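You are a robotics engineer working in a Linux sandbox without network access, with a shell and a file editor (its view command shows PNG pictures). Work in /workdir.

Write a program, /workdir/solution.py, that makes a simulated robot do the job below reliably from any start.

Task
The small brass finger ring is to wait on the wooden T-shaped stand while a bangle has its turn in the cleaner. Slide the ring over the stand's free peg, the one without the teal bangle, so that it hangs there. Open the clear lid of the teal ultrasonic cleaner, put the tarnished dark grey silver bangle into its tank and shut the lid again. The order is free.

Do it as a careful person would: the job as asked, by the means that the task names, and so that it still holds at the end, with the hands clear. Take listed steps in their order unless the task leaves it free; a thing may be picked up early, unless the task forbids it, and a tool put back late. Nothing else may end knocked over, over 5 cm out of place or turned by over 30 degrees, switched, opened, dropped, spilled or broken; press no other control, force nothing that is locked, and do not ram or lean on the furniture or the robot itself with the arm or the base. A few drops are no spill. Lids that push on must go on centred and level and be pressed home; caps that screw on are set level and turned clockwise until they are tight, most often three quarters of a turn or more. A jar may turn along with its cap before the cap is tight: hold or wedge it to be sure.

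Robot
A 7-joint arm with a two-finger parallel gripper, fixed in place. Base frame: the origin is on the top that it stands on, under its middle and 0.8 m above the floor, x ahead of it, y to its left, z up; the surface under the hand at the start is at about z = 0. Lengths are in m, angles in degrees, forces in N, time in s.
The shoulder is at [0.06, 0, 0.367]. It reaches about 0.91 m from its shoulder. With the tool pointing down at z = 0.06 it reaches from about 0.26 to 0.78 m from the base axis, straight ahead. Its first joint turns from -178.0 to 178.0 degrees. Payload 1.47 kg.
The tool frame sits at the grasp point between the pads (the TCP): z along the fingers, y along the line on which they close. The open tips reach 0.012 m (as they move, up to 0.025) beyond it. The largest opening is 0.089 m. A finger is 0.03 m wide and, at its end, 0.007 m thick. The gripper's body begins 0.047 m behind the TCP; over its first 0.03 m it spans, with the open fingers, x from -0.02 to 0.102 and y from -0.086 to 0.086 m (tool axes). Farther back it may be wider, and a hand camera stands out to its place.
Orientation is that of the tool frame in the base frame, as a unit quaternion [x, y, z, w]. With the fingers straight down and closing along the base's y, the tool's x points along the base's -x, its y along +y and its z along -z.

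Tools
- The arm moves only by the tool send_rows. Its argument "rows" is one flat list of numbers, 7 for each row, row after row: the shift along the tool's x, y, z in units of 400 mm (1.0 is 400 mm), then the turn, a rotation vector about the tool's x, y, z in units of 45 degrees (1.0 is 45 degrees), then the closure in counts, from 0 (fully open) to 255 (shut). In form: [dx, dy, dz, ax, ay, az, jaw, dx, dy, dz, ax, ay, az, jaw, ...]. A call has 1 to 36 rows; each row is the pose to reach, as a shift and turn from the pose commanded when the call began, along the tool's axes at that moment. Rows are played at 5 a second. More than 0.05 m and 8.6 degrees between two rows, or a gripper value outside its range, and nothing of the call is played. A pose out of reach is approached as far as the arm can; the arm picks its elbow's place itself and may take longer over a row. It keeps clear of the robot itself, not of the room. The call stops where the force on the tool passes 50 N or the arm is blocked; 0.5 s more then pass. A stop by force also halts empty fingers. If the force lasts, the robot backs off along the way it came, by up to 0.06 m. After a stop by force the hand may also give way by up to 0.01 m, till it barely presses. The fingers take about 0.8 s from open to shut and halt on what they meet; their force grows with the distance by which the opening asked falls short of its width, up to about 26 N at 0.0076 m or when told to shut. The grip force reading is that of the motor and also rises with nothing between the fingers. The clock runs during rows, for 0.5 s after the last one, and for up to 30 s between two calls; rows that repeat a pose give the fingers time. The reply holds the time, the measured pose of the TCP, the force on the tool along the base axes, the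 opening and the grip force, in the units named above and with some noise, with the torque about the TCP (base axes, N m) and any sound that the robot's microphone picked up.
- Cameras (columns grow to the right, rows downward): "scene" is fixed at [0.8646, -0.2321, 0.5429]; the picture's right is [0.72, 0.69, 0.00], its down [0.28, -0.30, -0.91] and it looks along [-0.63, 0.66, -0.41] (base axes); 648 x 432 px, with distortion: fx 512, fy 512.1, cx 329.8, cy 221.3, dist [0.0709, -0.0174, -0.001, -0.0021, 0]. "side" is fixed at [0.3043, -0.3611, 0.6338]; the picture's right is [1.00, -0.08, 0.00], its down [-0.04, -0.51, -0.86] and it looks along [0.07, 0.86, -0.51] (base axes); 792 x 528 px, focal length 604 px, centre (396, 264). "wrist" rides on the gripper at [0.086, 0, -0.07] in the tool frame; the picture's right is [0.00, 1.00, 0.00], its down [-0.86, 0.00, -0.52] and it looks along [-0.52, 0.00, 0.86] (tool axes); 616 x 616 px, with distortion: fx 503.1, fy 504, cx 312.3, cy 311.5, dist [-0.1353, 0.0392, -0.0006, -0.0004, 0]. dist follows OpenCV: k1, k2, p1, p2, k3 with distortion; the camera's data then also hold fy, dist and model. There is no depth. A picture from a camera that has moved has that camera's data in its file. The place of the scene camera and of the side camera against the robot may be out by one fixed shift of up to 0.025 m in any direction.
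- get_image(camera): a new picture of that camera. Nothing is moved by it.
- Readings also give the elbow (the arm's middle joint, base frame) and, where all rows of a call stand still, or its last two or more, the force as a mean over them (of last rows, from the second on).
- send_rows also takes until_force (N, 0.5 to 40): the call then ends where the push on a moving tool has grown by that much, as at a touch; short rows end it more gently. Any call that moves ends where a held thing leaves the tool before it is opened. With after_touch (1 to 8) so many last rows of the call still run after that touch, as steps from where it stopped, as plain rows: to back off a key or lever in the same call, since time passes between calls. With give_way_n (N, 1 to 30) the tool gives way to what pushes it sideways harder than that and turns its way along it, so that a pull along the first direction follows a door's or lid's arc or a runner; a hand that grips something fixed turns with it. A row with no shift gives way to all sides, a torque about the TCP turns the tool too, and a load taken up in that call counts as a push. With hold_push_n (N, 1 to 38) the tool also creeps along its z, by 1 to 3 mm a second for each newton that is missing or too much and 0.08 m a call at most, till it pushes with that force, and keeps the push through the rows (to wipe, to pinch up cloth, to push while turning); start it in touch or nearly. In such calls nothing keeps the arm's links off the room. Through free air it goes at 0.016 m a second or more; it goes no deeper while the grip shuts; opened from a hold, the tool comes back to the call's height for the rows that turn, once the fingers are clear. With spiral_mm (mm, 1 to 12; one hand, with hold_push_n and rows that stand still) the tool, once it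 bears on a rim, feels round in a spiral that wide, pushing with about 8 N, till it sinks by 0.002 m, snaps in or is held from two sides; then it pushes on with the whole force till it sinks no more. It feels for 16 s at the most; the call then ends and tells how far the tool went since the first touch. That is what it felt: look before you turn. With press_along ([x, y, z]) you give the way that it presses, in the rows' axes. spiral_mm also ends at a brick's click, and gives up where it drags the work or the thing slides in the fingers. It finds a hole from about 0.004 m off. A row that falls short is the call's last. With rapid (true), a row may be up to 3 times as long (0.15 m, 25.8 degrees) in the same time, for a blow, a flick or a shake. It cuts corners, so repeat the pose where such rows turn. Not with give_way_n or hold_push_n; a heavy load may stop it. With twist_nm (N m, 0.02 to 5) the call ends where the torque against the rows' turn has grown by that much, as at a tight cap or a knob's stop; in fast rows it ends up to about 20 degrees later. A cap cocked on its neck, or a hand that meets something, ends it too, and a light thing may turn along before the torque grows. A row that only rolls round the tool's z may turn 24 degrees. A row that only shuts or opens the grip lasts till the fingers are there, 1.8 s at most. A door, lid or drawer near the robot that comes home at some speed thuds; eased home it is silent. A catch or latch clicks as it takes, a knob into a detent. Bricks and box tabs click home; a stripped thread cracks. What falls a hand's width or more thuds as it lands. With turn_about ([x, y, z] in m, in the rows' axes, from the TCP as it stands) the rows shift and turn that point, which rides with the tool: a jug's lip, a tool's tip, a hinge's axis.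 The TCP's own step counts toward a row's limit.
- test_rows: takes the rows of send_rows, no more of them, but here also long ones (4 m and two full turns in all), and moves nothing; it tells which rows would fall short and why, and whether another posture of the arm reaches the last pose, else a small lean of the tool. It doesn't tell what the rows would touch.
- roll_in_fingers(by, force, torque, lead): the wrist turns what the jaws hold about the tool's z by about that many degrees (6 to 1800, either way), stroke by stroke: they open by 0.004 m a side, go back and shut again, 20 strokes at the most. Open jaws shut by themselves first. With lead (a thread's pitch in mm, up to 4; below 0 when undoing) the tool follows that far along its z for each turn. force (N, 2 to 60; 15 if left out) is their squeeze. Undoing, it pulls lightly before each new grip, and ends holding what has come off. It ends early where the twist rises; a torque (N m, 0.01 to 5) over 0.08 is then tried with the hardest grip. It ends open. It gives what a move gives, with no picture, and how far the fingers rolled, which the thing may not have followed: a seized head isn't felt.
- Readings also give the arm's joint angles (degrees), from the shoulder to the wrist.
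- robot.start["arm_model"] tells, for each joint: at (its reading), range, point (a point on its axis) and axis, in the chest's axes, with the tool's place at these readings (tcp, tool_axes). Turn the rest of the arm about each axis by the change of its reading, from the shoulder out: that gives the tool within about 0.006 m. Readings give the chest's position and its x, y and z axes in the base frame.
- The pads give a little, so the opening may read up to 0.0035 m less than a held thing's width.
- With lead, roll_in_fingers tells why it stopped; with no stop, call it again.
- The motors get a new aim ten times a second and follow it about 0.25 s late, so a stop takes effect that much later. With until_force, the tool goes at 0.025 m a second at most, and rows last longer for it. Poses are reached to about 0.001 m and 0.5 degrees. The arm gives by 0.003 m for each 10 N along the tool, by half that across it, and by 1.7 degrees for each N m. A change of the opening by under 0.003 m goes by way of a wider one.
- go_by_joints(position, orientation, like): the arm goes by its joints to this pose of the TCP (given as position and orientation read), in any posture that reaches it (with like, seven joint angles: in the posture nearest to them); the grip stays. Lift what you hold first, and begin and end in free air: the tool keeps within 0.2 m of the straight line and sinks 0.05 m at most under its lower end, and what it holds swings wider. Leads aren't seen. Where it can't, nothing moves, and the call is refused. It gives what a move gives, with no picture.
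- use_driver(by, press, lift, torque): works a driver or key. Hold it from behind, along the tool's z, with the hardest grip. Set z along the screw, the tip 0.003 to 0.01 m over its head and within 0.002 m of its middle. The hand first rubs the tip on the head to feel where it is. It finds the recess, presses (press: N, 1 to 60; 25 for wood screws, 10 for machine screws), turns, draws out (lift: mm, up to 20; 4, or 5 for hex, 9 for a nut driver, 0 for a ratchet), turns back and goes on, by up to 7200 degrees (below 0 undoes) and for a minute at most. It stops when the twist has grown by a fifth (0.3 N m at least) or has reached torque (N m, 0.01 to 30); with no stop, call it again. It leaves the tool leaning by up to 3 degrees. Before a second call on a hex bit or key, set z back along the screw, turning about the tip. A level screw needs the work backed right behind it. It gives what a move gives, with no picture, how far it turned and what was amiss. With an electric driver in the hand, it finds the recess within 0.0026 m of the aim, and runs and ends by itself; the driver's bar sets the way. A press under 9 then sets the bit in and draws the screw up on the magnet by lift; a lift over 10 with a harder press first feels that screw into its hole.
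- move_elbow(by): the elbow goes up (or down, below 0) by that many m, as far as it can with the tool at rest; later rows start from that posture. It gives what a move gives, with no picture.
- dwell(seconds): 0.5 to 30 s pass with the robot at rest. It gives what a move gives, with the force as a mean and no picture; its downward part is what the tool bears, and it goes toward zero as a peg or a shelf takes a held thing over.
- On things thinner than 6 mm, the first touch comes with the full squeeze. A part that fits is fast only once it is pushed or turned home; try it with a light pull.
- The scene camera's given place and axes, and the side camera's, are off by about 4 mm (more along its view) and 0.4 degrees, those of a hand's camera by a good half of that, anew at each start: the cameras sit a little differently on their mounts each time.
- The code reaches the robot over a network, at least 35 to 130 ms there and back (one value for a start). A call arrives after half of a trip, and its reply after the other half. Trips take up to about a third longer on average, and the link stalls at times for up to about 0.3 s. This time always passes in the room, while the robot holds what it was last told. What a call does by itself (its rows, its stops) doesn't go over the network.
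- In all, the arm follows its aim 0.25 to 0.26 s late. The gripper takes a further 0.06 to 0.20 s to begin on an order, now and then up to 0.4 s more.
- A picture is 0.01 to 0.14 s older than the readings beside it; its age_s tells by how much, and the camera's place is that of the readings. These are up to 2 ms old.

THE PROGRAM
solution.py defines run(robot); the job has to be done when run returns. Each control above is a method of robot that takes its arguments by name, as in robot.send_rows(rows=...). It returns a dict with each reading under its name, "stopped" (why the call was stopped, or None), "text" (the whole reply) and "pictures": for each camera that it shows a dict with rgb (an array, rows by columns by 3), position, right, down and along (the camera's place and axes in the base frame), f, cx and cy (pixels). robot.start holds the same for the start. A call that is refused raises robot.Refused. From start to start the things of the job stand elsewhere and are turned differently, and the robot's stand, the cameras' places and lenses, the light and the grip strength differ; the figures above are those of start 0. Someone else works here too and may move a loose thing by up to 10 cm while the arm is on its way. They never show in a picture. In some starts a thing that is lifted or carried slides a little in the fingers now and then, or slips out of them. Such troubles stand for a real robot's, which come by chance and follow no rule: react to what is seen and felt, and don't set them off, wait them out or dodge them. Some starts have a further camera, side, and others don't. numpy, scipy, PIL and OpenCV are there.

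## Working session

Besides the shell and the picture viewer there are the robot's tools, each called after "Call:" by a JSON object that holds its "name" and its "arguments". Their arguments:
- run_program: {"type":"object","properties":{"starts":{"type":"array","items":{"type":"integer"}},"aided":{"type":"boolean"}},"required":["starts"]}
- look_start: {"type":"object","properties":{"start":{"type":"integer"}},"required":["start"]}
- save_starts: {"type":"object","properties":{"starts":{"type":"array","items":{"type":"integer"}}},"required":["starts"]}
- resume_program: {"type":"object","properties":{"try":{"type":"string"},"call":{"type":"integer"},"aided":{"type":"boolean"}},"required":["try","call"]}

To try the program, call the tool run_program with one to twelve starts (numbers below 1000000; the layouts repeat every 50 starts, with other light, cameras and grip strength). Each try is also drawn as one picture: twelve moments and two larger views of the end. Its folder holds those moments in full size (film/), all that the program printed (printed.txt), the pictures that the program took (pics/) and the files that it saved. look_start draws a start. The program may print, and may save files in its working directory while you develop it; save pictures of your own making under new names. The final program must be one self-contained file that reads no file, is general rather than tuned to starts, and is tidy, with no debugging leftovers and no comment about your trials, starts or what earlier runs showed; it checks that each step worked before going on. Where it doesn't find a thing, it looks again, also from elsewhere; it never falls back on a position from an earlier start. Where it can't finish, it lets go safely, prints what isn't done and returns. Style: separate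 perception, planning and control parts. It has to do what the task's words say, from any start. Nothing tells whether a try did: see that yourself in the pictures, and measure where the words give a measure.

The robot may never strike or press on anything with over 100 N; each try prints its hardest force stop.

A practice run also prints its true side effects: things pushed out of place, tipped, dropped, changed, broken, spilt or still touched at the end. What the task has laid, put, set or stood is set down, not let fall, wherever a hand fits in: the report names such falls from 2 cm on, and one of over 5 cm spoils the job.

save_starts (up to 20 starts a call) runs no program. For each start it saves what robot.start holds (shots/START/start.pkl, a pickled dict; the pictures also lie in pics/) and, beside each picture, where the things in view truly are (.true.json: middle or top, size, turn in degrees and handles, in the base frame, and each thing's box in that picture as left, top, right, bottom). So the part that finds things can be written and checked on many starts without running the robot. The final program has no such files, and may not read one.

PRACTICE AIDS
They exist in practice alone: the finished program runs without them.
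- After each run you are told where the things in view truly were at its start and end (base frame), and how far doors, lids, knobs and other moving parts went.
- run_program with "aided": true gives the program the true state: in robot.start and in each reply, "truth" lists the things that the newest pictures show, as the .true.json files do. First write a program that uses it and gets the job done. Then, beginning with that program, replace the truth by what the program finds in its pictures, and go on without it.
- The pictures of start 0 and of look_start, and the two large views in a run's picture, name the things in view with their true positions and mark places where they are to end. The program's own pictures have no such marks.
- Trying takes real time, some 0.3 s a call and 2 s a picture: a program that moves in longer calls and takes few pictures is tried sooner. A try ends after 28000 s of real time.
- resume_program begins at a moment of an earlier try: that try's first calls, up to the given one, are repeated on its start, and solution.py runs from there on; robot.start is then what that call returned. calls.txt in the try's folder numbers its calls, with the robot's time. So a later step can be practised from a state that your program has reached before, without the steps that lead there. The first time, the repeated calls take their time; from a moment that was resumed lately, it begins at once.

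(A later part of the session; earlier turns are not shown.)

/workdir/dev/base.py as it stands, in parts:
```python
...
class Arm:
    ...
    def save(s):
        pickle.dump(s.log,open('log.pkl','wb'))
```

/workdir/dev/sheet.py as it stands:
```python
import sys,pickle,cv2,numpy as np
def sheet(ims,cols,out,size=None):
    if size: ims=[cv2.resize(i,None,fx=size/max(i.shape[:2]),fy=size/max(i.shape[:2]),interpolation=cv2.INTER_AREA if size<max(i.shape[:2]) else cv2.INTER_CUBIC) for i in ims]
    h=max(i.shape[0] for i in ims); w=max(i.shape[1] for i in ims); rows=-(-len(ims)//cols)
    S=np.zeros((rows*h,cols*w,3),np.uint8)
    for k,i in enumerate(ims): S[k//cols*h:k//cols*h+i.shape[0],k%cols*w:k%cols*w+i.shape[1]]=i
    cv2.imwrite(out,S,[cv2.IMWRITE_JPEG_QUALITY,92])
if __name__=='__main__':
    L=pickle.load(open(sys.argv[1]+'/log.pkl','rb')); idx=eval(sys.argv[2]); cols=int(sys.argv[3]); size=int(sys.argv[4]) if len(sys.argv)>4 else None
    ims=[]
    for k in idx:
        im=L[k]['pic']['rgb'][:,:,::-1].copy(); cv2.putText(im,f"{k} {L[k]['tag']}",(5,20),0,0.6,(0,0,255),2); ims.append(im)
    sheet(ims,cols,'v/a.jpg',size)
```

Call:
{"name": "run_program", "arguments": {"starts": [0]}}

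```text
start 0: the program ran to its end; ended at 125 s after 106 calls; force stops 0; side effects: none; picture: runs/004_start0/film.png
truly, at the start (base frame, m): grimy brass ring middle [0.384, 0.232, 0.002], turned 72.0 degrees; right peg of the stand top [0.447, 0.43, 0.215], turned 0.0 degrees; cleaner's lid middle [0.56, 0.358, 0.095], turned to -0.0 degrees (shut 0.0, open 100.0); grimy silver bangle middle [0.461, 0.187, 0.002], turned -96.0 degrees; cleaner's tank top [0.56, 0.36, 0.035], turned 0.0 degrees; enamelled bangle middle [0.343, 0.444, 0.191], turned 0.0 degrees; findings dish middle [0.34, 0.16, 0.014], turned 0.0 degrees; ear wire middle [0.411, 0.125, 0.001], turned 64.0 degrees
truly, at the end (base frame, m): grimy brass ring middle [0.384, 0.232, 0.002], turned 72.0 degrees; right peg of the stand top [0.447, 0.43, 0.215], turned 0.0 degrees; cleaner's lid middle [0.56, 0.358, 0.095], turned to -0.0 degrees (shut 0.0, open 100.0); grimy silver bangle middle [0.461, 0.187, 0.002], turned -96.0 degrees; cleaner's time key middle [0.52, 0.28, 0.035], slid to -0.0 (shut 0.0, open 0.002); cleaner's start key middle [0.6, 0.28, 0.035], slid to -0.0 (shut 0.0, open 0.002); ultrasonic cleaner middle [0.56, 0.341, 0.046], turned 0.0 degrees; resin bezel pendant middle [0.71, 0.163, 0.002], turned 0.0 degrees; findings dish middle [0.34, 0.16, 0.014], turned 0.0 degrees; display stand middle [0.393, 0.44, 0.114], turned 0.0 degrees; resin bezel pendant middle [0.755, 0.163, 0.002], turned 0.0 degrees; UV lamp's drawer middle [0.775, 0.355, 0.018], slid to 0.0 (shut 0.0, open 0.085); UV lamp middle [0.775, 0.38, 0.036], turned 0.0 degrees; ultrasonic cleaner cord middle [0.562, 0.519, 0.011]; UV lamp's start key middle [0.815, 0.35, 0.073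], slid to -0.0 (shut 0.0, open 0.002); enamelled bangle middle [0.343, 0.444, 0.191], turned 0.0 degrees
truly, parts that move: cleaner's lid turns from 0 (shut) to 100 (open) degrees: -0 at the start, -0 to -0 on the way, -0 at the end; cleaner's time key slides from 0 (shut) to 2 (open) mm: -0 at the start, -0 to -0 on the way, -0 at the end; cleaner's start key slides from 0 (shut) to 2 (open) mm: -0 at the start, -0 to -0 on the way, -0 at the end; threaded glass bead turns from -152 (shut) to 168 (open) degrees: -0 at the start, -0 to -0 on the way, -0 at the end; earring hook turns from -100 (shut) to 100 (open) degrees: -0 at the start, -0 to -0 on the way, -0 at the end; threaded wooden bead turns from -3 (shut) to 317 (open) degrees: 0 at the start, 0 to 0 on the way, 0 at the end; UV lamp's start key slides from 0 (shut) to 2 (open) mm: -0 at the start, -0 to -0 on the way, -0 at the end; UV lamp's drawer slides from 0 (shut) to 85 (open) mm: 0 at the start, 0 to 0 on the way, 0 at the end
025 -0.0003] 0.21 [172.6, 38.9, -129.0, 136.3, 28.1, 77.0, 147.6] F [0.6, -0.1, 0.4] gap 0.0886 0.0 t 85.5
joints [0.45 0.3  0.35] err [ 0.0003 -0.0001  0.0003] [38.2, 3.5, -0.6, 108.9, -0.1, 67.7, 37.5] [0.116, 0.0428, 0.6553] 89.0
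move [0.43 0.41 0.28] err [-0.0008 -0.002  -0.0006] 0.23 [44.3, 17.8, 4.1, 102.1, -1.5, 60.3, 48.9] F [0.1, -0.2, 0.2] gap 0.0886 0.1 t 90.9
move [0.47 0.41 0.26] err [ 0.0008 -0.0012 -0.0011] 0.23 [42.2, 24.6, 3.2, 95.8, -1.6, 59.8, 45.9] F [-0.2, -0.5, -0.1] gap 0.0886 0.1 t 92.6
move [0.38 0.42 0.36] err [ 0.0004  0.001  -0.0013] 0.23 [46.9, 10.5, 6.4, 98.8, -1.3, 70.9, 53.6] F [0.7, 0.6, 0.0] gap 0.0886 0.1 t 94.6
move [0.56 0.3  0.3 ] err [-0.0024 -0.0002 -0.0014] 0.23 [31.9, 22.7, -0.9, 91.8, 0.2, 65.6, 31.0] F [0.5, -0.6, 0.8] gap 0.0886 0.0 t 97.1
move [0.56 0.28 0.13] err [-0.002  -0.0011 -0.0008] 0.23 [30.0, 34.4, -0.8, 103.7, 0.4, 42.0, 29.0] F [0.5, -0.6, 0.3] gap 0.0886 0.1 t 99.2
move [0.56 0.28 0.3 ] err [ 0.0006 -0.0004 -0.0017] 0.23 [29.7, 21.2, -0.6, 94.0, 0.1, 64.8, 29.2] F [-0.5, 0.1, 0.4] gap 0.0886 0.1 t 101.5
joints [0.45 0.25 0.35] err [-0.0004 -0.0001  0.0004] [32.4, -2.3, 0.3, 115.7, 0.0, 66.3, 122.8] [0.0948, 0.0213, 0.6621] 104.1
move [0.56 0.35 0.2 ] err [-0.0015 -0.0021  0.0011] 0.26 [34.0, 33.7, 1.1, 91.4, -0.8, 54.7, 125.4] F [0.6, -0.7, 0.4] gap 0.0886 0.1 t 106.4
move [0.5  0.28 0.3 ] err [ 0.0003 -0.0023 -0.0007] 0.26 [31.9, 10.9, 0.4, 108.3, -0.1, 60.7, 122.3] F [-0.8, 0.7, -0.1] gap 0.0886 0.0 t 108.5
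move [0.42 0.33 0.28] err [ 0.0014 -0.0001  0.0007] 0.26 [37.7, 6.3, 4.9, 117.3, -0.7, 56.2, 132.9] F [0.0, 0.4, -0.2] gap 0.0886 0.0 t 110.3
move [0.42 0.25 0.35] err [ 0.0001 -0.0025 -0.0007] 0.26 [33.2, -7.1, 1.2, 121.1, 0.1, 65.8, 124.4] F [0.3, 0.3, -0.1] gap 0.0886 0.2 t 112.2
joints [0.45 0.2  0.3 ] err [-0.0004  0.0004  0.0005] [-13.0, 3.1, 9.2, 154.1, 106.4, 82.6, -68.2] [0.1255, -0.0074, 0.6576] 116.7
move [0.44  0.35  0.215] err [-0.0001  0.0007  0.0028] 0.12 [-0.5, 25.8, 23.4, 144.6, 131.3, 74.8, -88.0] F [-0.5, -0.7, -0.1] gap 0.0886 0.0 t 118.8
move [0.42  0.25  0.215] err [-0.0015  0.0008  0.0005] 0.12 [-10.0, 20.8, 14.5, 153.7, 114.9, 82.7, -86.6] F [-0.5, -0.4, 0.1] gap 0.0886 0.0 t 120.7
move [0.52 0.22 0.1 ] err [-0.003   0.0018  0.0004] 0.12 [-9.5, 51.1, 8.2, 125.1, 107.1, 82.6, -87.8] F [0.7, -0.2, -0.6] gap 0.0886 0.2 t 122.6
move [0.545 0.255 0.095] err [-0.0007  0.0005  0.0005] 0.12 [-6.4, 54.0, 10.6, 119.0, 110.7, 79.2, -86.0] F [0.6, -0.5, -0.6] gap 0.0886 0.0 t 124.3
```

```bash
cd /workdir; head -85 runs/004_start0/printed.txt | cut -c1-260; python -c "
import pickle
L=pickle.load(open('runs/004_start0/log.pkl','rb'));print([(k,l['tag']) for k,l in enumerate(L)])"
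```

```text
[0.3785 0.1398 0.4458] [0.0, 1.0, 0.0, 0.0] [73.5, -33.5, -36.1, 120.9, -19.0, 87.4, -136.9]
   cam-cmd [ 0.0865  0.0008 -0.0706] [-5.166e-01 -3.000e-04  8.562e-01] cam-meas [ 0.0865  0.0008 -0.0706]
[0.3785 0.1398 0.4458] [0.0, 1.0, 0.0, 0.0] [73.5, -33.5, -36.1, 120.9, -19.0, 87.4, -136.9]
   cam-cmd [ 0.0865  0.0008 -0.0706] [-5.166e-01 -3.000e-04  8.562e-01] cam-meas [ 0.0865  0.0008 -0.0706]
[0.3785 0.1398 0.4458] [0.0, 1.0, 0.0, 0.0] [73.5, -33.5, -36.1, 120.9, -19.0, 87.4, -136.9]
   cam-cmd [ 0.0865  0.0008 -0.0706] [-5.166e-01 -3.000e-04  8.562e-01] cam-meas [ 0.0865  0.0008 -0.0706]
move [0.4  0.15 0.35] err [-0.0014  0.0021 -0.0012] 0.16 [73.9, -27.9, -42.8, 132.3, -19.7, 70.2, -138.4] F [0.6, 0.0, -0.5] gap 0.0886 0.1 t 4.7
   cam-cmd [ 0.0878  0.0028 -0.0697] [-0.515  -0.0018  0.8572] cam-meas [ 0.0865  0.0006 -0.0707]
[0.3981 0.1526 0.349 ] [0.0, 1.0, 0.0, 0.0] [73.8, -28.1, -42.6, 132.5, -19.8, 70.1, -138.2]
   cam-cmd [ 0.0883  0.0028 -0.0697] [-0.5169  0.      0.8561] cam-meas [ 0.0864  0.0002 -0.0707]
[0.3981 0.1526 0.349 ] [0.0, 1.0, 0.0, 0.0] [73.8, -28.1, -42.6, 132.5, -19.8, 70.1, -138.2]
   cam-cmd [ 0.0883  0.0028 -0.0697] [-5.169e-01 -1.000e-04  8.561e-01] cam-meas [ 0.0864  0.0002 -0.0707]
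[0.3981 0.1526 0.349 ] [0.0, 1.0, 0.0, 0.0] [73.8, -28.1, -42.6, 132.5, -19.8, 70.1, -138.2]
   cam-cmd [ 0.0883  0.0028 -0.0697] [-0.5169  0.      0.8561] cam-meas [ 0.0864  0.0002 -0.0707]
[0.3981 0.1526 0.349 ] [0.0, 1.0, 0.0, 0.0] [73.8, -28.1, -42.6, 132.5, -19.8, 70.1, -138.2]
move [0.5  0.1  0.15] err [ 0.0015  0.0021 -0.001 ] 0.36 [37.7, 15.9, -24.3, 131.6, 11.6, 34.7, -175.5] F [0.5, 0.0, 0.7] gap 0.0886 0.1 t 11.1
   cam-cmd [ 0.0847  0.0022 -0.0698] [-5.121e-01  4.000e-04  8.590e-01] cam-meas [ 0.0866  0.0003 -0.0703]
[0.5011 0.1022 0.149 ] [-0.001, 1.0, 0.002, -0.001] [37.6, 15.7, -24.2, 131.9, 11.7, 34.4, -175.6]
   cam-cmd [ 0.0851  0.0021 -0.0698] [-0.5144  0.0024  0.8576] cam-meas [ 0.0863  0.0004 -0.0706]
[0.5011 0.1022 0.149 ] [-0.001, 1.0, 0.001, -0.001] [37.6, 15.7, -24.2, 131.9, 11.7, 34.4, -175.6]
   cam-cmd [ 0.0851  0.0021 -0.0698] [-0.5144  0.0023  0.8576] cam-meas [ 0.0863  0.0002 -0.0706]
[0.5011 0.1022 0.149 ] [-0.001, 1.0, 0.001, -0.001] [37.6, 15.7, -24.2, 131.9, 11.7, 34.4, -175.6]
   cam-cmd [ 0.0851  0.0021 -0.0698] [-0.5144  0.0023  0.8576] cam-meas [ 0.0863  0.0002 -0.0706]
[0.5011 0.1022 0.149 ] [-0.001, 1.0, 0.001, -0.001] [37.6, 15.7, -24.2, 131.9, 11.7, 34.4, -175.6]
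move [0.501 0.1   0.15 ] err [ 0.0009  0.0016 -0.0011] 0.28 [37.5, 15.8, -24.2, 131.8, 11.7, 34.5, -175.7] F [0.2, 0.4, 0.1] gap 0.0886 0.0 t 17.0
   cam-cmd [ 0.0854  0.0016 -0.0698] [-0.5141  0.0022  0.8577] cam-meas [ 0.0866  0.0003 -0.0706]
move [0.502 0.1   0.15 ] err [ 0.0006  0.0008 -0.0002] 0.28 [37.4, 15.7, -24.3, 131.6, 11.6, 34.6, -175.8] F [-0.8, 0.4, 0.7] gap 0.0886 0.1 t 18.4
   cam-cmd [ 0.0855  0.0008 -0.0705] [-0.5141  0.0024  0.8577] cam-meas [ 0.0864  0.0003 -0.0704]
move [0.503 0.1   0.15 ] err [ 0.0004  0.0016 -0.0001] 0.28 [37.4, 15.9, -24.2, 131.4, 11.7, 34.7, -175.7] F [0.3, 0.2, -1.0] gap 0.0886 0.1 t 19.9
   cam-cmd [ 0.0859  0.0017 -0.0704] [-0.5141  0.0023  0.8578] cam-meas [ 0.0866  0.0004 -0.0702]
move [0.504 0.1   0.15 ] err [-0.0001  0.0009  0.0009] 0.28 [37.3, 15.8, -24.3, 131.3, 11.6, 34.9, -175.8] F [-0.1, 0.5, 0.0] gap 0.0886 0.2 t 21.3
   cam-cmd [ 0.0862  0.0008 -0.0717] [-0.5143  0.0023  0.8576] cam-meas [ 0.0864  0.0002 -0.0705]
move [0.503 0.1   0.15 ] err [0.0009 0.0008 0.0008] 0.28 [37.3, 15.8, -24.3, 131.3, 11.6, 34.9, -175.8] F [0.1, 0.7, -0.3] gap 0.0886 0.1 t 22.8
   cam-cmd [ 0.0852  0.0008 -0.0717] [-0.5143  0.0023  0.8576] cam-meas [ 0.0864  0.0003 -0.0706]
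move [0.502 0.1   0.15 ] err [ 0.0009 -0.0001  0.0007] 0.28 [37.3, 15.6, -24.3, 131.6, 11.5, 34.8, -175.8] F [-0.1, 0.5, 0.3] gap 0.0886 0.1 t 24.2
   cam-cmd [ 0.0854 -0.0001 -0.0714] [-0.5142  0.0025  0.8577] cam-meas [ 0.0866  0.0003 -0.0704]
move [0.501 0.1   0.15 ] err [-0.0006 -0.0003  0.0005] 0.28 [37.4, 15.3, -24.3, 132.1, 11.3, 34.6, -175.6] F [0.7, -0.2, -1.2] gap 0.0886 0.1 t 25.6
   cam-cmd [ 0.0865  0.     -0.0715] [-0.5144  0.0021  0.8575] cam-meas [ 0.0862  0.0006 -0.0707]
move [0.5  0.1  0.15] err [ 0.0004 -0.0003  0.0005] 0.28 [37.4, 15.3, -24.3, 132.1, 11.3, 34.6, -175.6] F [-1.0, 0.0, 0.5] gap 0.0886 0.0 t 27.1
   cam-cmd [ 0.0855  0.     -0.0715] [-0.5143  0.0021  0.8576] cam-meas [ 0.0862  0.0006 -0.0707]
{'stopped': None, 'text': 'would fall short: row 1 (row 1: the arm is stretched; short by 0.075 m and 0.0 degrees; no clear posture reaches the last pose from here)', 'would fall short': 'row 1 (row 1: the arm is stretched; short by 0.075 m and 0.0 degrees; no
joints [0.45 0.1  0.3 ] err [0.0002 0.     0.0002] [17.0, -11.1, -2.5, 133.4, -0.4, 57.4, 14.7] [0.0591, -0.0028, 0.6625] 31.7
time: 31.7
position: [0.4502, 0.1, 0.3002]
orientation: [1.0, 0.0, 0.002, -0.002]
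wrist_force: [-0.1, -1.0, -0.8]
torque: [0.03, -0.02, 0.01]
finger_gap: 0.0886
grip_force: 0.1
joint angles: [17.0, -11.1, -2.5, 133.4, -0.4, 57.4, 14.7]
elbow: [0.0591, -0.0028, 0.6625]
chest position: [-0.0001, 0.0001, 0.367]
chest axes: [[1.0, 0.0, 0.0], [0.0, 1.0, 0.0], [0.0, 0.0, 1.0]]
   cam-cmd [ 0.085  -0.0002 -0.0711] [-0.515  -0.001   0.8571] cam-meas [ 0.0851 -0.0005 -0.0706]
[0.4502 0.1    0.3001] [1.0, 0.001, 0.001, -0.002] [17.0, -11.1, -2.6, 133.4, -0.4, 57.4, 14.7]
move [0.45 0.1  0.33] err [-0.0008  0.0007 -0.0001] 0.28 [16.9, -13.0, -2.4, 130.2, -0.5, 62.6, 14.8] F [0.7, 1.5, 0.1] gap 0.0886 0.1 t 34.2
joints [0.2326 0.3    0.33  ] err [-0.0005  0.0007 -0.0001] [52.2, -34.2, 22.3, 151.8, -21.9, 52.2, 84.5] [-0.0316, -0.0853, 0.6347] 36.3
move [0.2326 0.3    0.1956] err [-0.0008  0.0008 -0.0008] 0.23 [36.6, -15.8, 36.2, 159.7, -42.8, 30.3, 109.6] F [-0.4, 0.2, -0.8] gap 0.0886 0.1 t 38.3
move [0.2326 0.3    0.33  ] err [0.0019 0.001  0.0019] 0.14 [51.2, -34.2, 22.8, 151.4, -21.5, 52.2, 83.5] F [0.1, 0.3, 0.1] gap 0.0886 0.1 t 40.3
joints [0.2513 0.2676 0.33  ] err [ 0.0003  0.0002 -0.0002] [48.3, -53.6, 5.6, 169.4, 15.0, 33.8, -17.2] [-0.0821, -0.1504, 0.5818] 43.0
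move [0.2513 0.2676 0.1956] err [ 0.0019 -0.0022  0.0022] 0.23 [69.1, -23.6, -11.0, 179.9, 22.1, -8.5, -24.8] F [-0.1, -0.2, -0.2] gap 0.0886 0.1 t 45.0
move [0.2513 0.2676 0.33  ] err [0.0031 0.0012 0.0017] 0.23 [46.9, -53.0, 6.6, 168.7, 16.7, 34.1, -18.8] F [-0.9, 0.6, 0.4] gap 0.0886 0.1 t 47.0
joints [0.2887 0.2676 0.33  ] err [ 0.0004  0.     -0.0001] [45.5, -26.0, -12.5, 145.6, 29.6, 60.9, -100.8] [0.0097, -0.0662, 0.6511] 49.4
move [0.2887 0.2676 0.1956] err [-0.0007  0.0017  0.0018] 0.2 [50.7, -9.0, -14.8, 153.6, 46.1, 41.5, -121.1] F [0.8, -0.2, -0.7] gap 0.0886 0.1 t 51.4
move [0.2542 0.3274 0.147 ] err [0.0002 0.0019 0.0009] 0.15 [57.9, 2.9, 0.5, 148.9, 9.2, 26.1, -69.7] F [0.6, -0.1, -0.5] gap 0.0886 0.1 t 53.4
move [0.2542 0.3274 0.33  ] err [ 0.001  -0.0006 -0.0002] 0.15 [55.8, -18.8, 1.0, 136.1, 5.1, 60.6, -65.6] F [0.5, -0.7, -0.7] gap 0.0886 0.0 t 55.7
joints [0.3074 0.3    0.33  ] err [-0.      0.0007 -0.0001] [26.0, 3.5, 13.0, 113.0, 18.3, 88.6, -145.5] [0.1178, 0.0405, 0.6558] 58.0
move [0.3074 0.3    0.1956] err [ 0.0026 -0.001  -0.0007] 0.23 [26.4, 14.6, 13.7, 122.8, 17.4, 68.3, -149.8] F [-0.4, 0.3, -0.2] gap 0.0886 0.0 t 59.9
move [0.2384 0.3    0.147 ] err [ 0.0018  0.0009 -0.0003] 0.3 [36.6, 0.2, 21.1, 151.1, 7.8, 31.4, -129.1] F [0.6, 0.0, 0.8] gap 0.0886 0.1 t 62.0
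move [0.2384 0.3    0.33  ] err [-0.0015  0.0021 -0.0026] 0.3 [37.4, -22.2, 17.7, 137.3, 11.5, 67.2, -131.0] F [-0.2, -0.5, 0.5] gap 0.0886 0.0 t 64.2
joints [0.2513 0.3324 0.33  ] err [0.0006 0.0002 0.0002] [55.3, -0.2, 18.3, 117.6, -22.1, 85.5, 139.9] [0.0727, 0.0489, 0.662] 70.2
move [0.2513 0.3324 0.1956] err [-0.0016 -0.001   0.0013] 0.09 [55.0, 11.4, 18.1, 127.2, -27.9, 67.5, 150.2] F [0.0, -0.9, -0.3] gap 0.0886 0.3 t 72.2
move [0.2858 0.2726 0.147 ] err [-0.0002 -0.0004  0.002 ] 0.11 [41.6, -0.1, 10.2, 151.1, -8.0, 31.0, 118.6] F [0.2, 0.4, -0.5] gap 0.0886 0.1 t 74.2
move [0.2858 0.2726 0.33  ] err [-0.0014  0.0001 -0.0023] 0.11 [44.0, -21.3, 8.2, 137.5, -1.3, 65.4, 112.0] F [0.4, 0.1, 0.1] gap 0.0886 0.0 t 76.5
joints [0.2887 0.3324 0.33  ] err [-0.0002 -0.0001 -0.0001] [96.0, 18.2, -45.3, 98.9, 7.0, 99.1, 167.9] [0.0834, 0.1298, 0.6352] 78.3
move [0.2887 0.3324 0.1956] err [ 0.0001 -0.0014 -0.0009] 0.16 [92.3, 28.0, -40.4, 109.9, 13.0, 80.2, 164.5] F [-0.7, -0.8, 0.0] gap 0.0886 0.1 t 80.3
move [0.2542 0.2726 0.147 ] err [ 0.0011 -0.0015 -0.0002] 0.21 [148.3, 41.7, -89.5, 148.3, 55.5, 53.4, 134.1] F [1.1, -0.4, 1.0] gap 0.0886 0.0 t 83.0
move [0.2542 0.2726 0.33  ] err [ 0.0038 -0.0025 -0.0003] 0.21 [172.6, 38.9, -129.0, 136.3, 28.1, 77.0, 147.6] F [0.6, -0.1, 0.4] gap 0.0886 0.0 t 85.5
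joints [0.45 0.3  0.35] err [ 0.0003 -0.0001  0.0003] [38.2, 3.5, -0.6, 108.9, -0.1, 67.7, 37.5] [0.116, 0.0428, 0.6553] 89.0
move [0.43 0.41 0.28] err [-0.0008 -0.002  -0.0006] 0.23 [44.3, 17.8, 4.1, 102.1, -1.5, 60.3, 48.9] F [0.1, -0.2, 0.2] gap 0.0886 0.1 t 90.9
move [0.47 0.41 0.26] err [ 0.0008 -0.0012 -0.0011] 0.23 [42.2, 24.6, 3.2, 95.8, -1.6, 59.8, 45.9] F [-0.2, -0.5, -0.1] gap 0.0886 0.1 t 92.6
move [0.38 0.42 0.36] err [ 0.0004  0.001  -0.0013] 0.23 [46.9, 10.5, 6.4, 98.8, -1.3, 70.9, 53.6] F [0.7, 0.6, 0.0] gap 0.0886 0.1 t 94.6
move [0.56 0.3  0.3 ] err [-0.0024 -0.0002 -0.0014] 0.23 [31.9, 22.7, -0.9, 91.8, 0.2, 65.6, 31.0] F [0.5, -0.6, 0.8] gap 0.0886 0.0 t 97.1
move [0.56 0.28 0.13] err [-0.002  -0.0011 -0.0008] 0.23 [30.0, 34.4, -0.8, 103.7, 0.4, 42.0, 29.0] F [0.5, -0.6, 0.3] gap 0.0886 0.1 t 99.2
move [0.56 0.28 0.3 ] err [ 0.0006 -0.0004 -0.0017] 0.23 [29.7, 21.2, -0.6, 94.0, 0.1, 64.8, 29.2] F [-0.5, 0.1, 0.4] gap 0.0886 0.1 t 101.5
[(0, 'calib'), (1, 'calib'), (2, 'calib'), (3, 'calib'), (4, 'calib'), (5, 'calib'), (6, 'calib'), (7, 'calib'), (8, 'calib'), (9, 'calib'), (10, 'peg from right'), (11, 'peg from right'), (12, 'stand top'), (13, 'tab from right'), (14, 'tank from front'), (15, 'both from front'), (16, 'stand from front'), (17, 'peg side-on'), (18, 'tab side-on'), (19, 'tab side-on'), (20, ''), (21, '')]
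```

```bash
cd /workdir; cat > dev/ba.py <<'E'
import pickle,cv2,numpy as np,sys,itertools
from scipy.spatial.transform import Rotation as Rot
from scipy.optimize import least_squares
L=[l for l in pickle.load(open('runs/004_start0/log.pkl','rb')) if l['cam']=='wrist']
for l in L:
    p=l['pic']; Rc=np.c_[p['right'],p['down'],p['along']]
    R=Rc@np.array([[0,1,0],[-0.856,0,-0.517],[-0.517,0,0.856]])
    print(l['tag'],np.round((p['position']-R@[0.086,0,-0.07]-l['p'])*1000,1),np.round(Rot.from_matrix(R@l['R'].T).as_rotvec(degrees=True),2))
K=np.array([[503.1,0,312.3],[0,504,311.5],[0,0,1]]);D=np.array([-0.1353,0.0392,-0.0006,-0.0004,0])
sift=cv2.SIFT_create(contrastThreshold=0.02);F=[]
for l in L:
    g=cv2.cvtColor(l['pic']['rgb'],cv2.COLOR_RGB2GRAY); m=np.full(g.shape,255,np.uint8); m[395:,:130]=0; m[395:,465:]=0
    k,d=sift.detectAndCompute(g,m); u=np.array([q.pt for q in k])-0.25
    F.append((cv2.undistortPointsIter(u[:,None],K,D,None,None,(3,30,1e-9))[:,0],d))
M=[]
for i,j in itertools.combinations(range(len(L)),2):
    m=[a for a,b in cv2.BFMatcher().knnMatch(F[i][1],F[j][1],k=2) if a.distance<0.65*b.distance]
    for a in m: M.append((i,j,*F[i][0][a.queryIdx],*F[j][0][a.trainIdx]))
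M=np.array(M);print(len(M))
I,J=M[:,0].astype(int),M[:,1].astype(int)
CR=np.array([[0,1,0],[-0.856,0,-0.517],[-0.517,0,0.856]]).T
def cams(x,mode):
    P=[];R=[]
    for l in L:
        p=l['pic']; Rc=Rot.from_matrix(np.c_[p['right'],p['down'],p['along']]).as_matrix(); c=p['position']
        if mode==1: c=l['p']+Rc@CR.T@[0.086,0,-0.07]
        P.append(c+Rc@x[:3]); R.append(Rc@Rot.from_rotvec(x[3:6]).as_matrix())
    return np.array(P),np.array(R)
def res(x,mode):
    P,R=cams(x,mode)
    a=np.einsum('nij,nj->ni',R[I],np.c_[M[:,2:4],np.ones(len(M))]);b=np.einsum('nij,nj->ni',R[J],np.c_[M[:,4:6],np.ones(len(M))])
    n=np.cross(a,b);n/=np.linalg.norm(n,axis=1)[:,None]
    return np.einsum('ni,ni->n',n,P[J]-P[I])*1000
for mode in (0,1):
    r=least_squares(res,np.zeros(6),args=(mode,),loss='cauchy',f_scale=0.5,x_scale=1e-3)
    r=least_squares(res,r.x,args=(mode,),loss='cauchy',f_scale=0.2,x_scale=1e-3)
    print(mode,np.round(r.x[:3]*1000,2),np.round(np.degrees(r.x[3:]),3),np.median(abs(res(np.zeros(6),mode))),np.median(abs(r.fun)))
    np.save(f'dev/mount{mode}.npy',r.x)
E
python dev/ba.py; python dev/sheet.py runs/004_start0 "[11,12,13,14,16,17,18,19,20]" 3 616
```

```text
calib [-1.2  0.4  0.5] [-0.03  0.05  0.02]
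calib [-0.9 -0.1  0.4] [-0.02  0.01  0.09]
calib [-0.5  0.1  0.3] [-0.04  0.08 -0.02]
calib [-0.3  0.2  0.6] [-0.05  0.01  0.01]
calib [-0.4  0.1  0.3] [-0.07  0.07  0.01]
calib [-0.4  0.5  0.5] [-0.03  0.02  0.09]
calib [-0.9  0.6 -0. ] [-0.04  0.02  0.05]
calib [-1.1  0.7  0.4] [-0.06  0.13  0.  ]
calib [-0.8  0.6  0.4] [-0.04 -0.05 -0.  ]
calib [-0.8  0.7  0.5] [-0.05  0.03  0.09]
peg from right [-1.   0.4  0.5] [0.01 0.06 0.05]
peg from right [-1.1  0.3  0.5] [0.01 0.06 0.05]
stand top [-0.7  0.3  0.5] [-0.    0.07  0.05]
tab from right [-1.1  0.4  0.6] [0.02 0.07 0.03]
tank from front [-0.6  0.4  0.5] [-0.07  0.1   0.05]
both from front [-0.7  0.7  0.3] [-0.05  0.11  0.06]
stand from front [-0.9  0.6  0.8] [-0.04  0.08  0.06]
peg side-on [-1.2  0.   0.3] [-0.11  0.08  0.05]
tab side-on [-1.3  0.4  0.2] [-0.08  0.08  0.02]
tab side-on [-1.   0.1  0.1] [-0.08  0.07  0.04]
7737
0 [ 3.41 -1.41 -1.08] [ 0.151  0.282 -0.26 ] 2.795727721115352 0.30714124035622997
1 [ 3.56 -1.28 -1.35] [ 0.109  0.261 -0.271] 2.4092247330648933 0.3155645668504593
```

View /workdir/v/a.jpg

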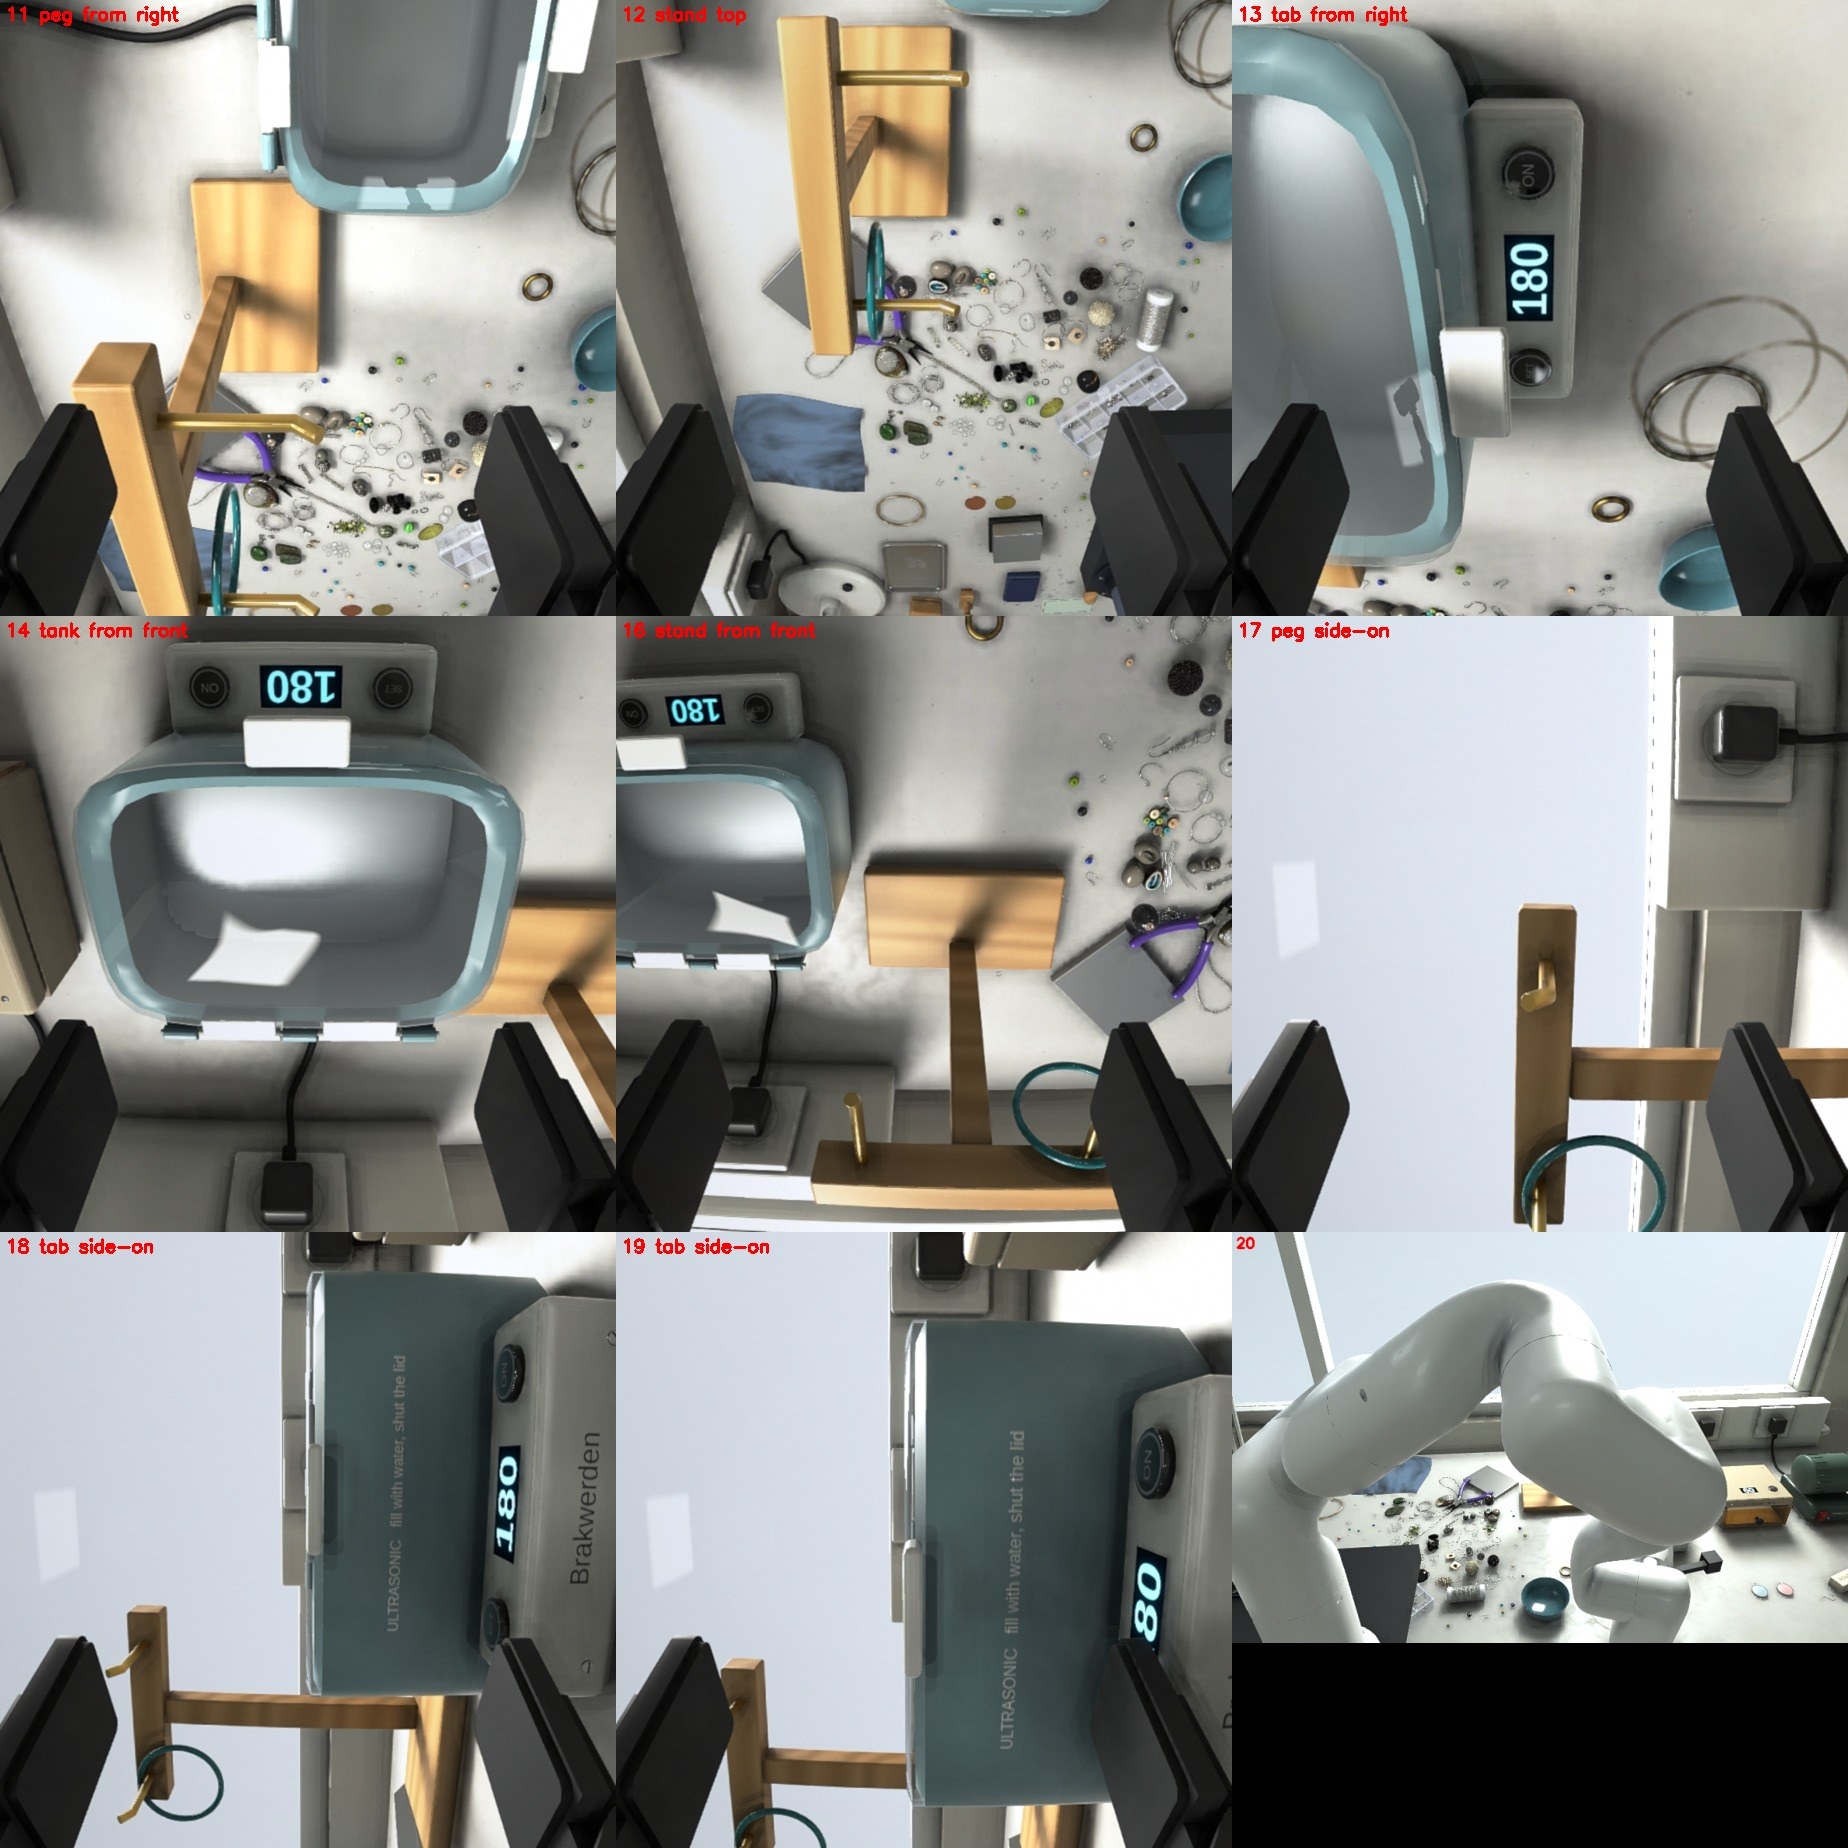

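```bash
cd /workdir; cat > dev/vis.py <<'E'
import numpy as np, cv2
from scipy.spatial.transform import Rotation as Rot
from scipy.optimize import least_squares
class View:
    def __init__(s,pic,mount=np.zeros(6)):
        R=Rot.from_matrix(np.c_[pic['right'],pic['down'],pic['along']]).as_matrix()
        s.pos=np.asarray(pic['position'])+R@mount[:3]; s.R=R@Rot.from_rotvec(mount[3:]).as_matrix()
        s.f=np.array([pic['f'],pic.get('fy',pic['f'])]); s.c=np.array([pic['cx'],pic['cy']]); s.dist=pic.get('dist',np.zeros(5))
        s.raw=pic['rgb']; rgb=s.raw.astype(np.float32)
        px=rgb[::4,::4].reshape(-1,3); px=px[(px.max(1)<250)&(px.min(1)>50)]
        w=np.median(px/px.mean(1,keepdims=True),0)
        s.rgb=rgb/w.astype(np.float32)
    def norm(s,P):
        q=(P-s.pos)@s.R; return q[...,:2]/np.maximum(q[...,2:],1e-3)
    def project(s,P):
        n=s.norm(P); x,y=n[...,0],n[...,1]; r=np.minimum(x*x+y*y,1.5); k1,k2,p1,p2,k3=s.dist
        g=1+r*(k1+r*(k2+r*k3))
        return np.stack([x*g+2*p1*x*y+p2*(r+2*x*x),y*g+p1*(r+2*y*y)+2*p2*x*y],-1)*s.f+s.c
    def ray(s,uv):
        K=np.array([[s.f[0],0,s.c[0]],[0,s.f[1],s.c[1]],[0,0,1]])
        n=cv2.undistortPointsIter(np.array(uv,float).reshape(-1,1,2),K,np.array(s.dist,float),None,None,(3,30,1e-9))[:,0]
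        d=np.c_[n,np.ones(len(n))]@s.R.T; return d/np.linalg.norm(d,axis=1)[:,None]
    def chan(s,k):
        r,g,b=cv2.split(s.rgb)
        return {'warm':r-b,'teal':(g+b)/2-r,'light':(r+g+b)/3,'dark':-(r+g+b)/3,'grey':r-(g+b)/2}[k]
def sample(im,uv):
    uv=uv.astype(np.float32); return cv2.remap(im,uv[...,0],uv[...,1],cv2.INTER_LINEAR,borderMode=cv2.BORDER_REPLICATE)
def outline(v,parts,spacing=4,union=True):
    hulls=[];off=0
    for p in parts:
        n=(v.norm(p)*v.f).astype(np.float32); h=cv2.convexHull(n,returnPoints=False)[:,0]; hulls.append((h+off,n[h])); off+=len(p)
    I=[];J=[];T=[]
    for k,(h,n) in enumerate(hulls):
        seg=np.linalg.norm(np.roll(n,-1,0)-n,axis=1); cum=np.r_[0,np.cumsum(seg)]
        if cum[-1]>6000: continue
        d=np.arange(spacing/2,cum[-1],spacing); e=np.searchsorted(cum,d)-1; t=(d-cum[e])/seg[e]
        q=n[e]+(np.roll(n,-1,0)-n)[e]*t[:,None]; keep=np.ones(len(q),bool)
        for m,(h2,n2) in enumerate(hulls):
            if m!=k and union: keep&=np.array([cv2.pointPolygonTest(n2,tuple(map(float,a)),True)<-0.3 for a in q],bool)
        I+=list(h[e][keep]);J+=list(np.roll(h,-1)[e][keep]);T+=list(t[keep])
    return np.array(I,int),np.array(J,int),np.array(T)[:,None]
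def measure(v,parts,ch,reach,thr=4,mask=None):
    V=np.vstack(parts); I,J,T=outline(v,parts); P=V[I]*(1-T)+V[J]*T; uv=v.project(P)
    t=v.project(P+(V[J]-V[I])*1e-3)-uv; t/=np.linalg.norm(t,axis=1)[:,None]+1e-12; n=np.c_[t[:,1],-t[:,0]]
    s=np.arange(-reach-1,reach+1.01,0.5); im=cv2.GaussianBlur(v.chan(ch),(0,0),0.8)
    pr=sample(im,uv[:,None]+n[:,None]*s[None,:,None]); g=pr[:,:-2]-pr[:,2:]
    k=np.clip(g.argmax(1),1,g.shape[1]-2); r=np.arange(len(k)); a,b,c=g[r,k-1],g[r,k],g[r,k+1]
    w=np.clip(g-0.5*b[:,None],0,None)*(abs(np.arange(g.shape[1])-k[:,None])<=4)
    d=(w*s[1:-1]).sum(1)/(w.sum(1)+1e-9)
    h,wd=im.shape; ok=(b>thr)&(b>=a)&(b>=c)&(uv.min(1)>3)&(uv[:,0]<wd-4)&(uv[:,1]<h-4)
    if mask is not None: ok&=mask(uv)
    return I[ok],J[ok],T[ok],(uv+n*d[:,None])[ok],n[ok]
def fit(views,build,x0,reaches=(10,6,3,2,2),mask=None,prior=1e-3):
    x=np.array(x0,float)
    for reach in reaches:
        obs=[(v,g,measure(v,parts,ch,reach,mask=mask)) for v in views for g,(parts,ch) in enumerate(build(x))]
        def res(y):
            B=[np.vstack(p) for p,_ in build(y)]
            return np.concatenate([((v.project(B[g][I]*(1-T)+B[g][J]*T)-q)*n).sum(1) for v,g,(I,J,T,q,n) in obs]+[(y-x0)/prior*0.1])
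        r=least_squares(res,x,loss='cauchy',f_scale=max(0.7,reach/4),x_scale=1e-3,max_nfev=15); x=r.x
    return x,r.fun
def draw(v,groups,scale=1,col=(255,0,255)):
    im=cv2.resize(v.raw[:,:,::-1],None,fx=scale,fy=scale,interpolation=cv2.INTER_CUBIC)
    for parts,ch in groups:
        V=np.vstack(parts); I,J,T=outline(v,parts,3)
        for u in (v.project(V[I]*(1-T)+V[J]*T)+.5)*scale-.5:
            if abs(u).max()<1e4: cv2.circle(im,tuple(np.round(u*16).astype(int)),10,col,-1,cv2.LINE_AA,4)
    return im
def box(x0,x1,y0,y1,z0,z1): return np.array([[x,y,z] for x in(x0,x1) for y in(y0,y1) for z in(z0,z1)])
def rod(a,b,r,n=16):
    a,b=np.array(a,float),np.array(b,float); d=(b-a)/np.linalg.norm(b-a); u=np.array([1.,0,0]); w=np.cross(d,u); t=np.arange(n)*2*np.pi/n
    c=r*(np.outer(np.cos(t),u)+np.outer(np.sin(t),w)); return np.vstack([a+c,b+c])
E
cat > dev/m_stand.py <<'E'
import sys,pickle; sys.path.insert(0,'dev')
from vis import *; from sheet import sheet
mt=np.load('dev/mount0.npy')
A=pickle.load(open('runs/003_start0/log.pkl','rb'));B=pickle.load(open('runs/004_start0/log.pkl','rb'))
views=[View(l['pic'],mt) for l in [A[6],A[7],A[11],A[12],A[15],B[10],B[11],B[12],B[15],B[16],B[17],B[18]]]
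names='cx bw by0 by1 bh cw cy0 cy1 cz0 cz1 pw py0 py1 px pz ky kz ty tz r'.split()
x0=[0.393,0.065,0.3975,0.4825,0.014,0.075,0.455,0.471,0.200,0.224,0.009,0.455,0.471,0.054,0.212,0.408,0.212,0.398,0.219,0.003]
def build(x):
    cx,bw,by0,by1,bh,cw,cy0,cy1,cz0,cz1,pw,py0,py1,px,pz,ky,kz,ty,tz,r=x
    P=[box(cx-bw,cx+bw,by0,by1,0,bh),box(cx-cw,cx+cw,cy0,cy1,cz0,cz1),box(cx-pw,cx+pw,py0,py1,bh,cz0)]
    for s in(-1,1): P+=[rod([cx+s*px,cy0,pz],[cx+s*px,ky,kz],r),rod([cx+s*px,ky,kz],[cx+s*px,ty,tz],r)]
    return [(P,'warm')]
mask=lambda uv:~((uv[:,1]>395)&((uv[:,0]<125)|(uv[:,0]>468)))
x,r=fit(views,build,x0,(20,14,10,6,4,3,2,2),mask)
print(dict(zip(names,np.round(x*1000,1).tolist())),len(r),np.median(abs(r)))
sheet([draw(views[k],build(x)) for k in (1,3,4,6,7,10)],3,'v/a.jpg')
E
python dev/m_stand.py
```

```text
{'cx': 392.7, 'bw': 71.1, 'by0': 398.9, 'by1': 482.6, 'bh': 15.9, 'cw': 76.3, 'cy0': 454.4, 'cy1': 473.5, 'cz0': 201.7, 'cz1': 224.8, 'pw': 10.0, 'py0': 456.3, 'py1': 470.4, 'px': 54.0, 'pz': 212.8, 'ky': 410.9, 'kz': 212.9, 'ty': 402.5, 'tz': 218.8, 'r': 2.8} 3140 0.6773222989984329
```

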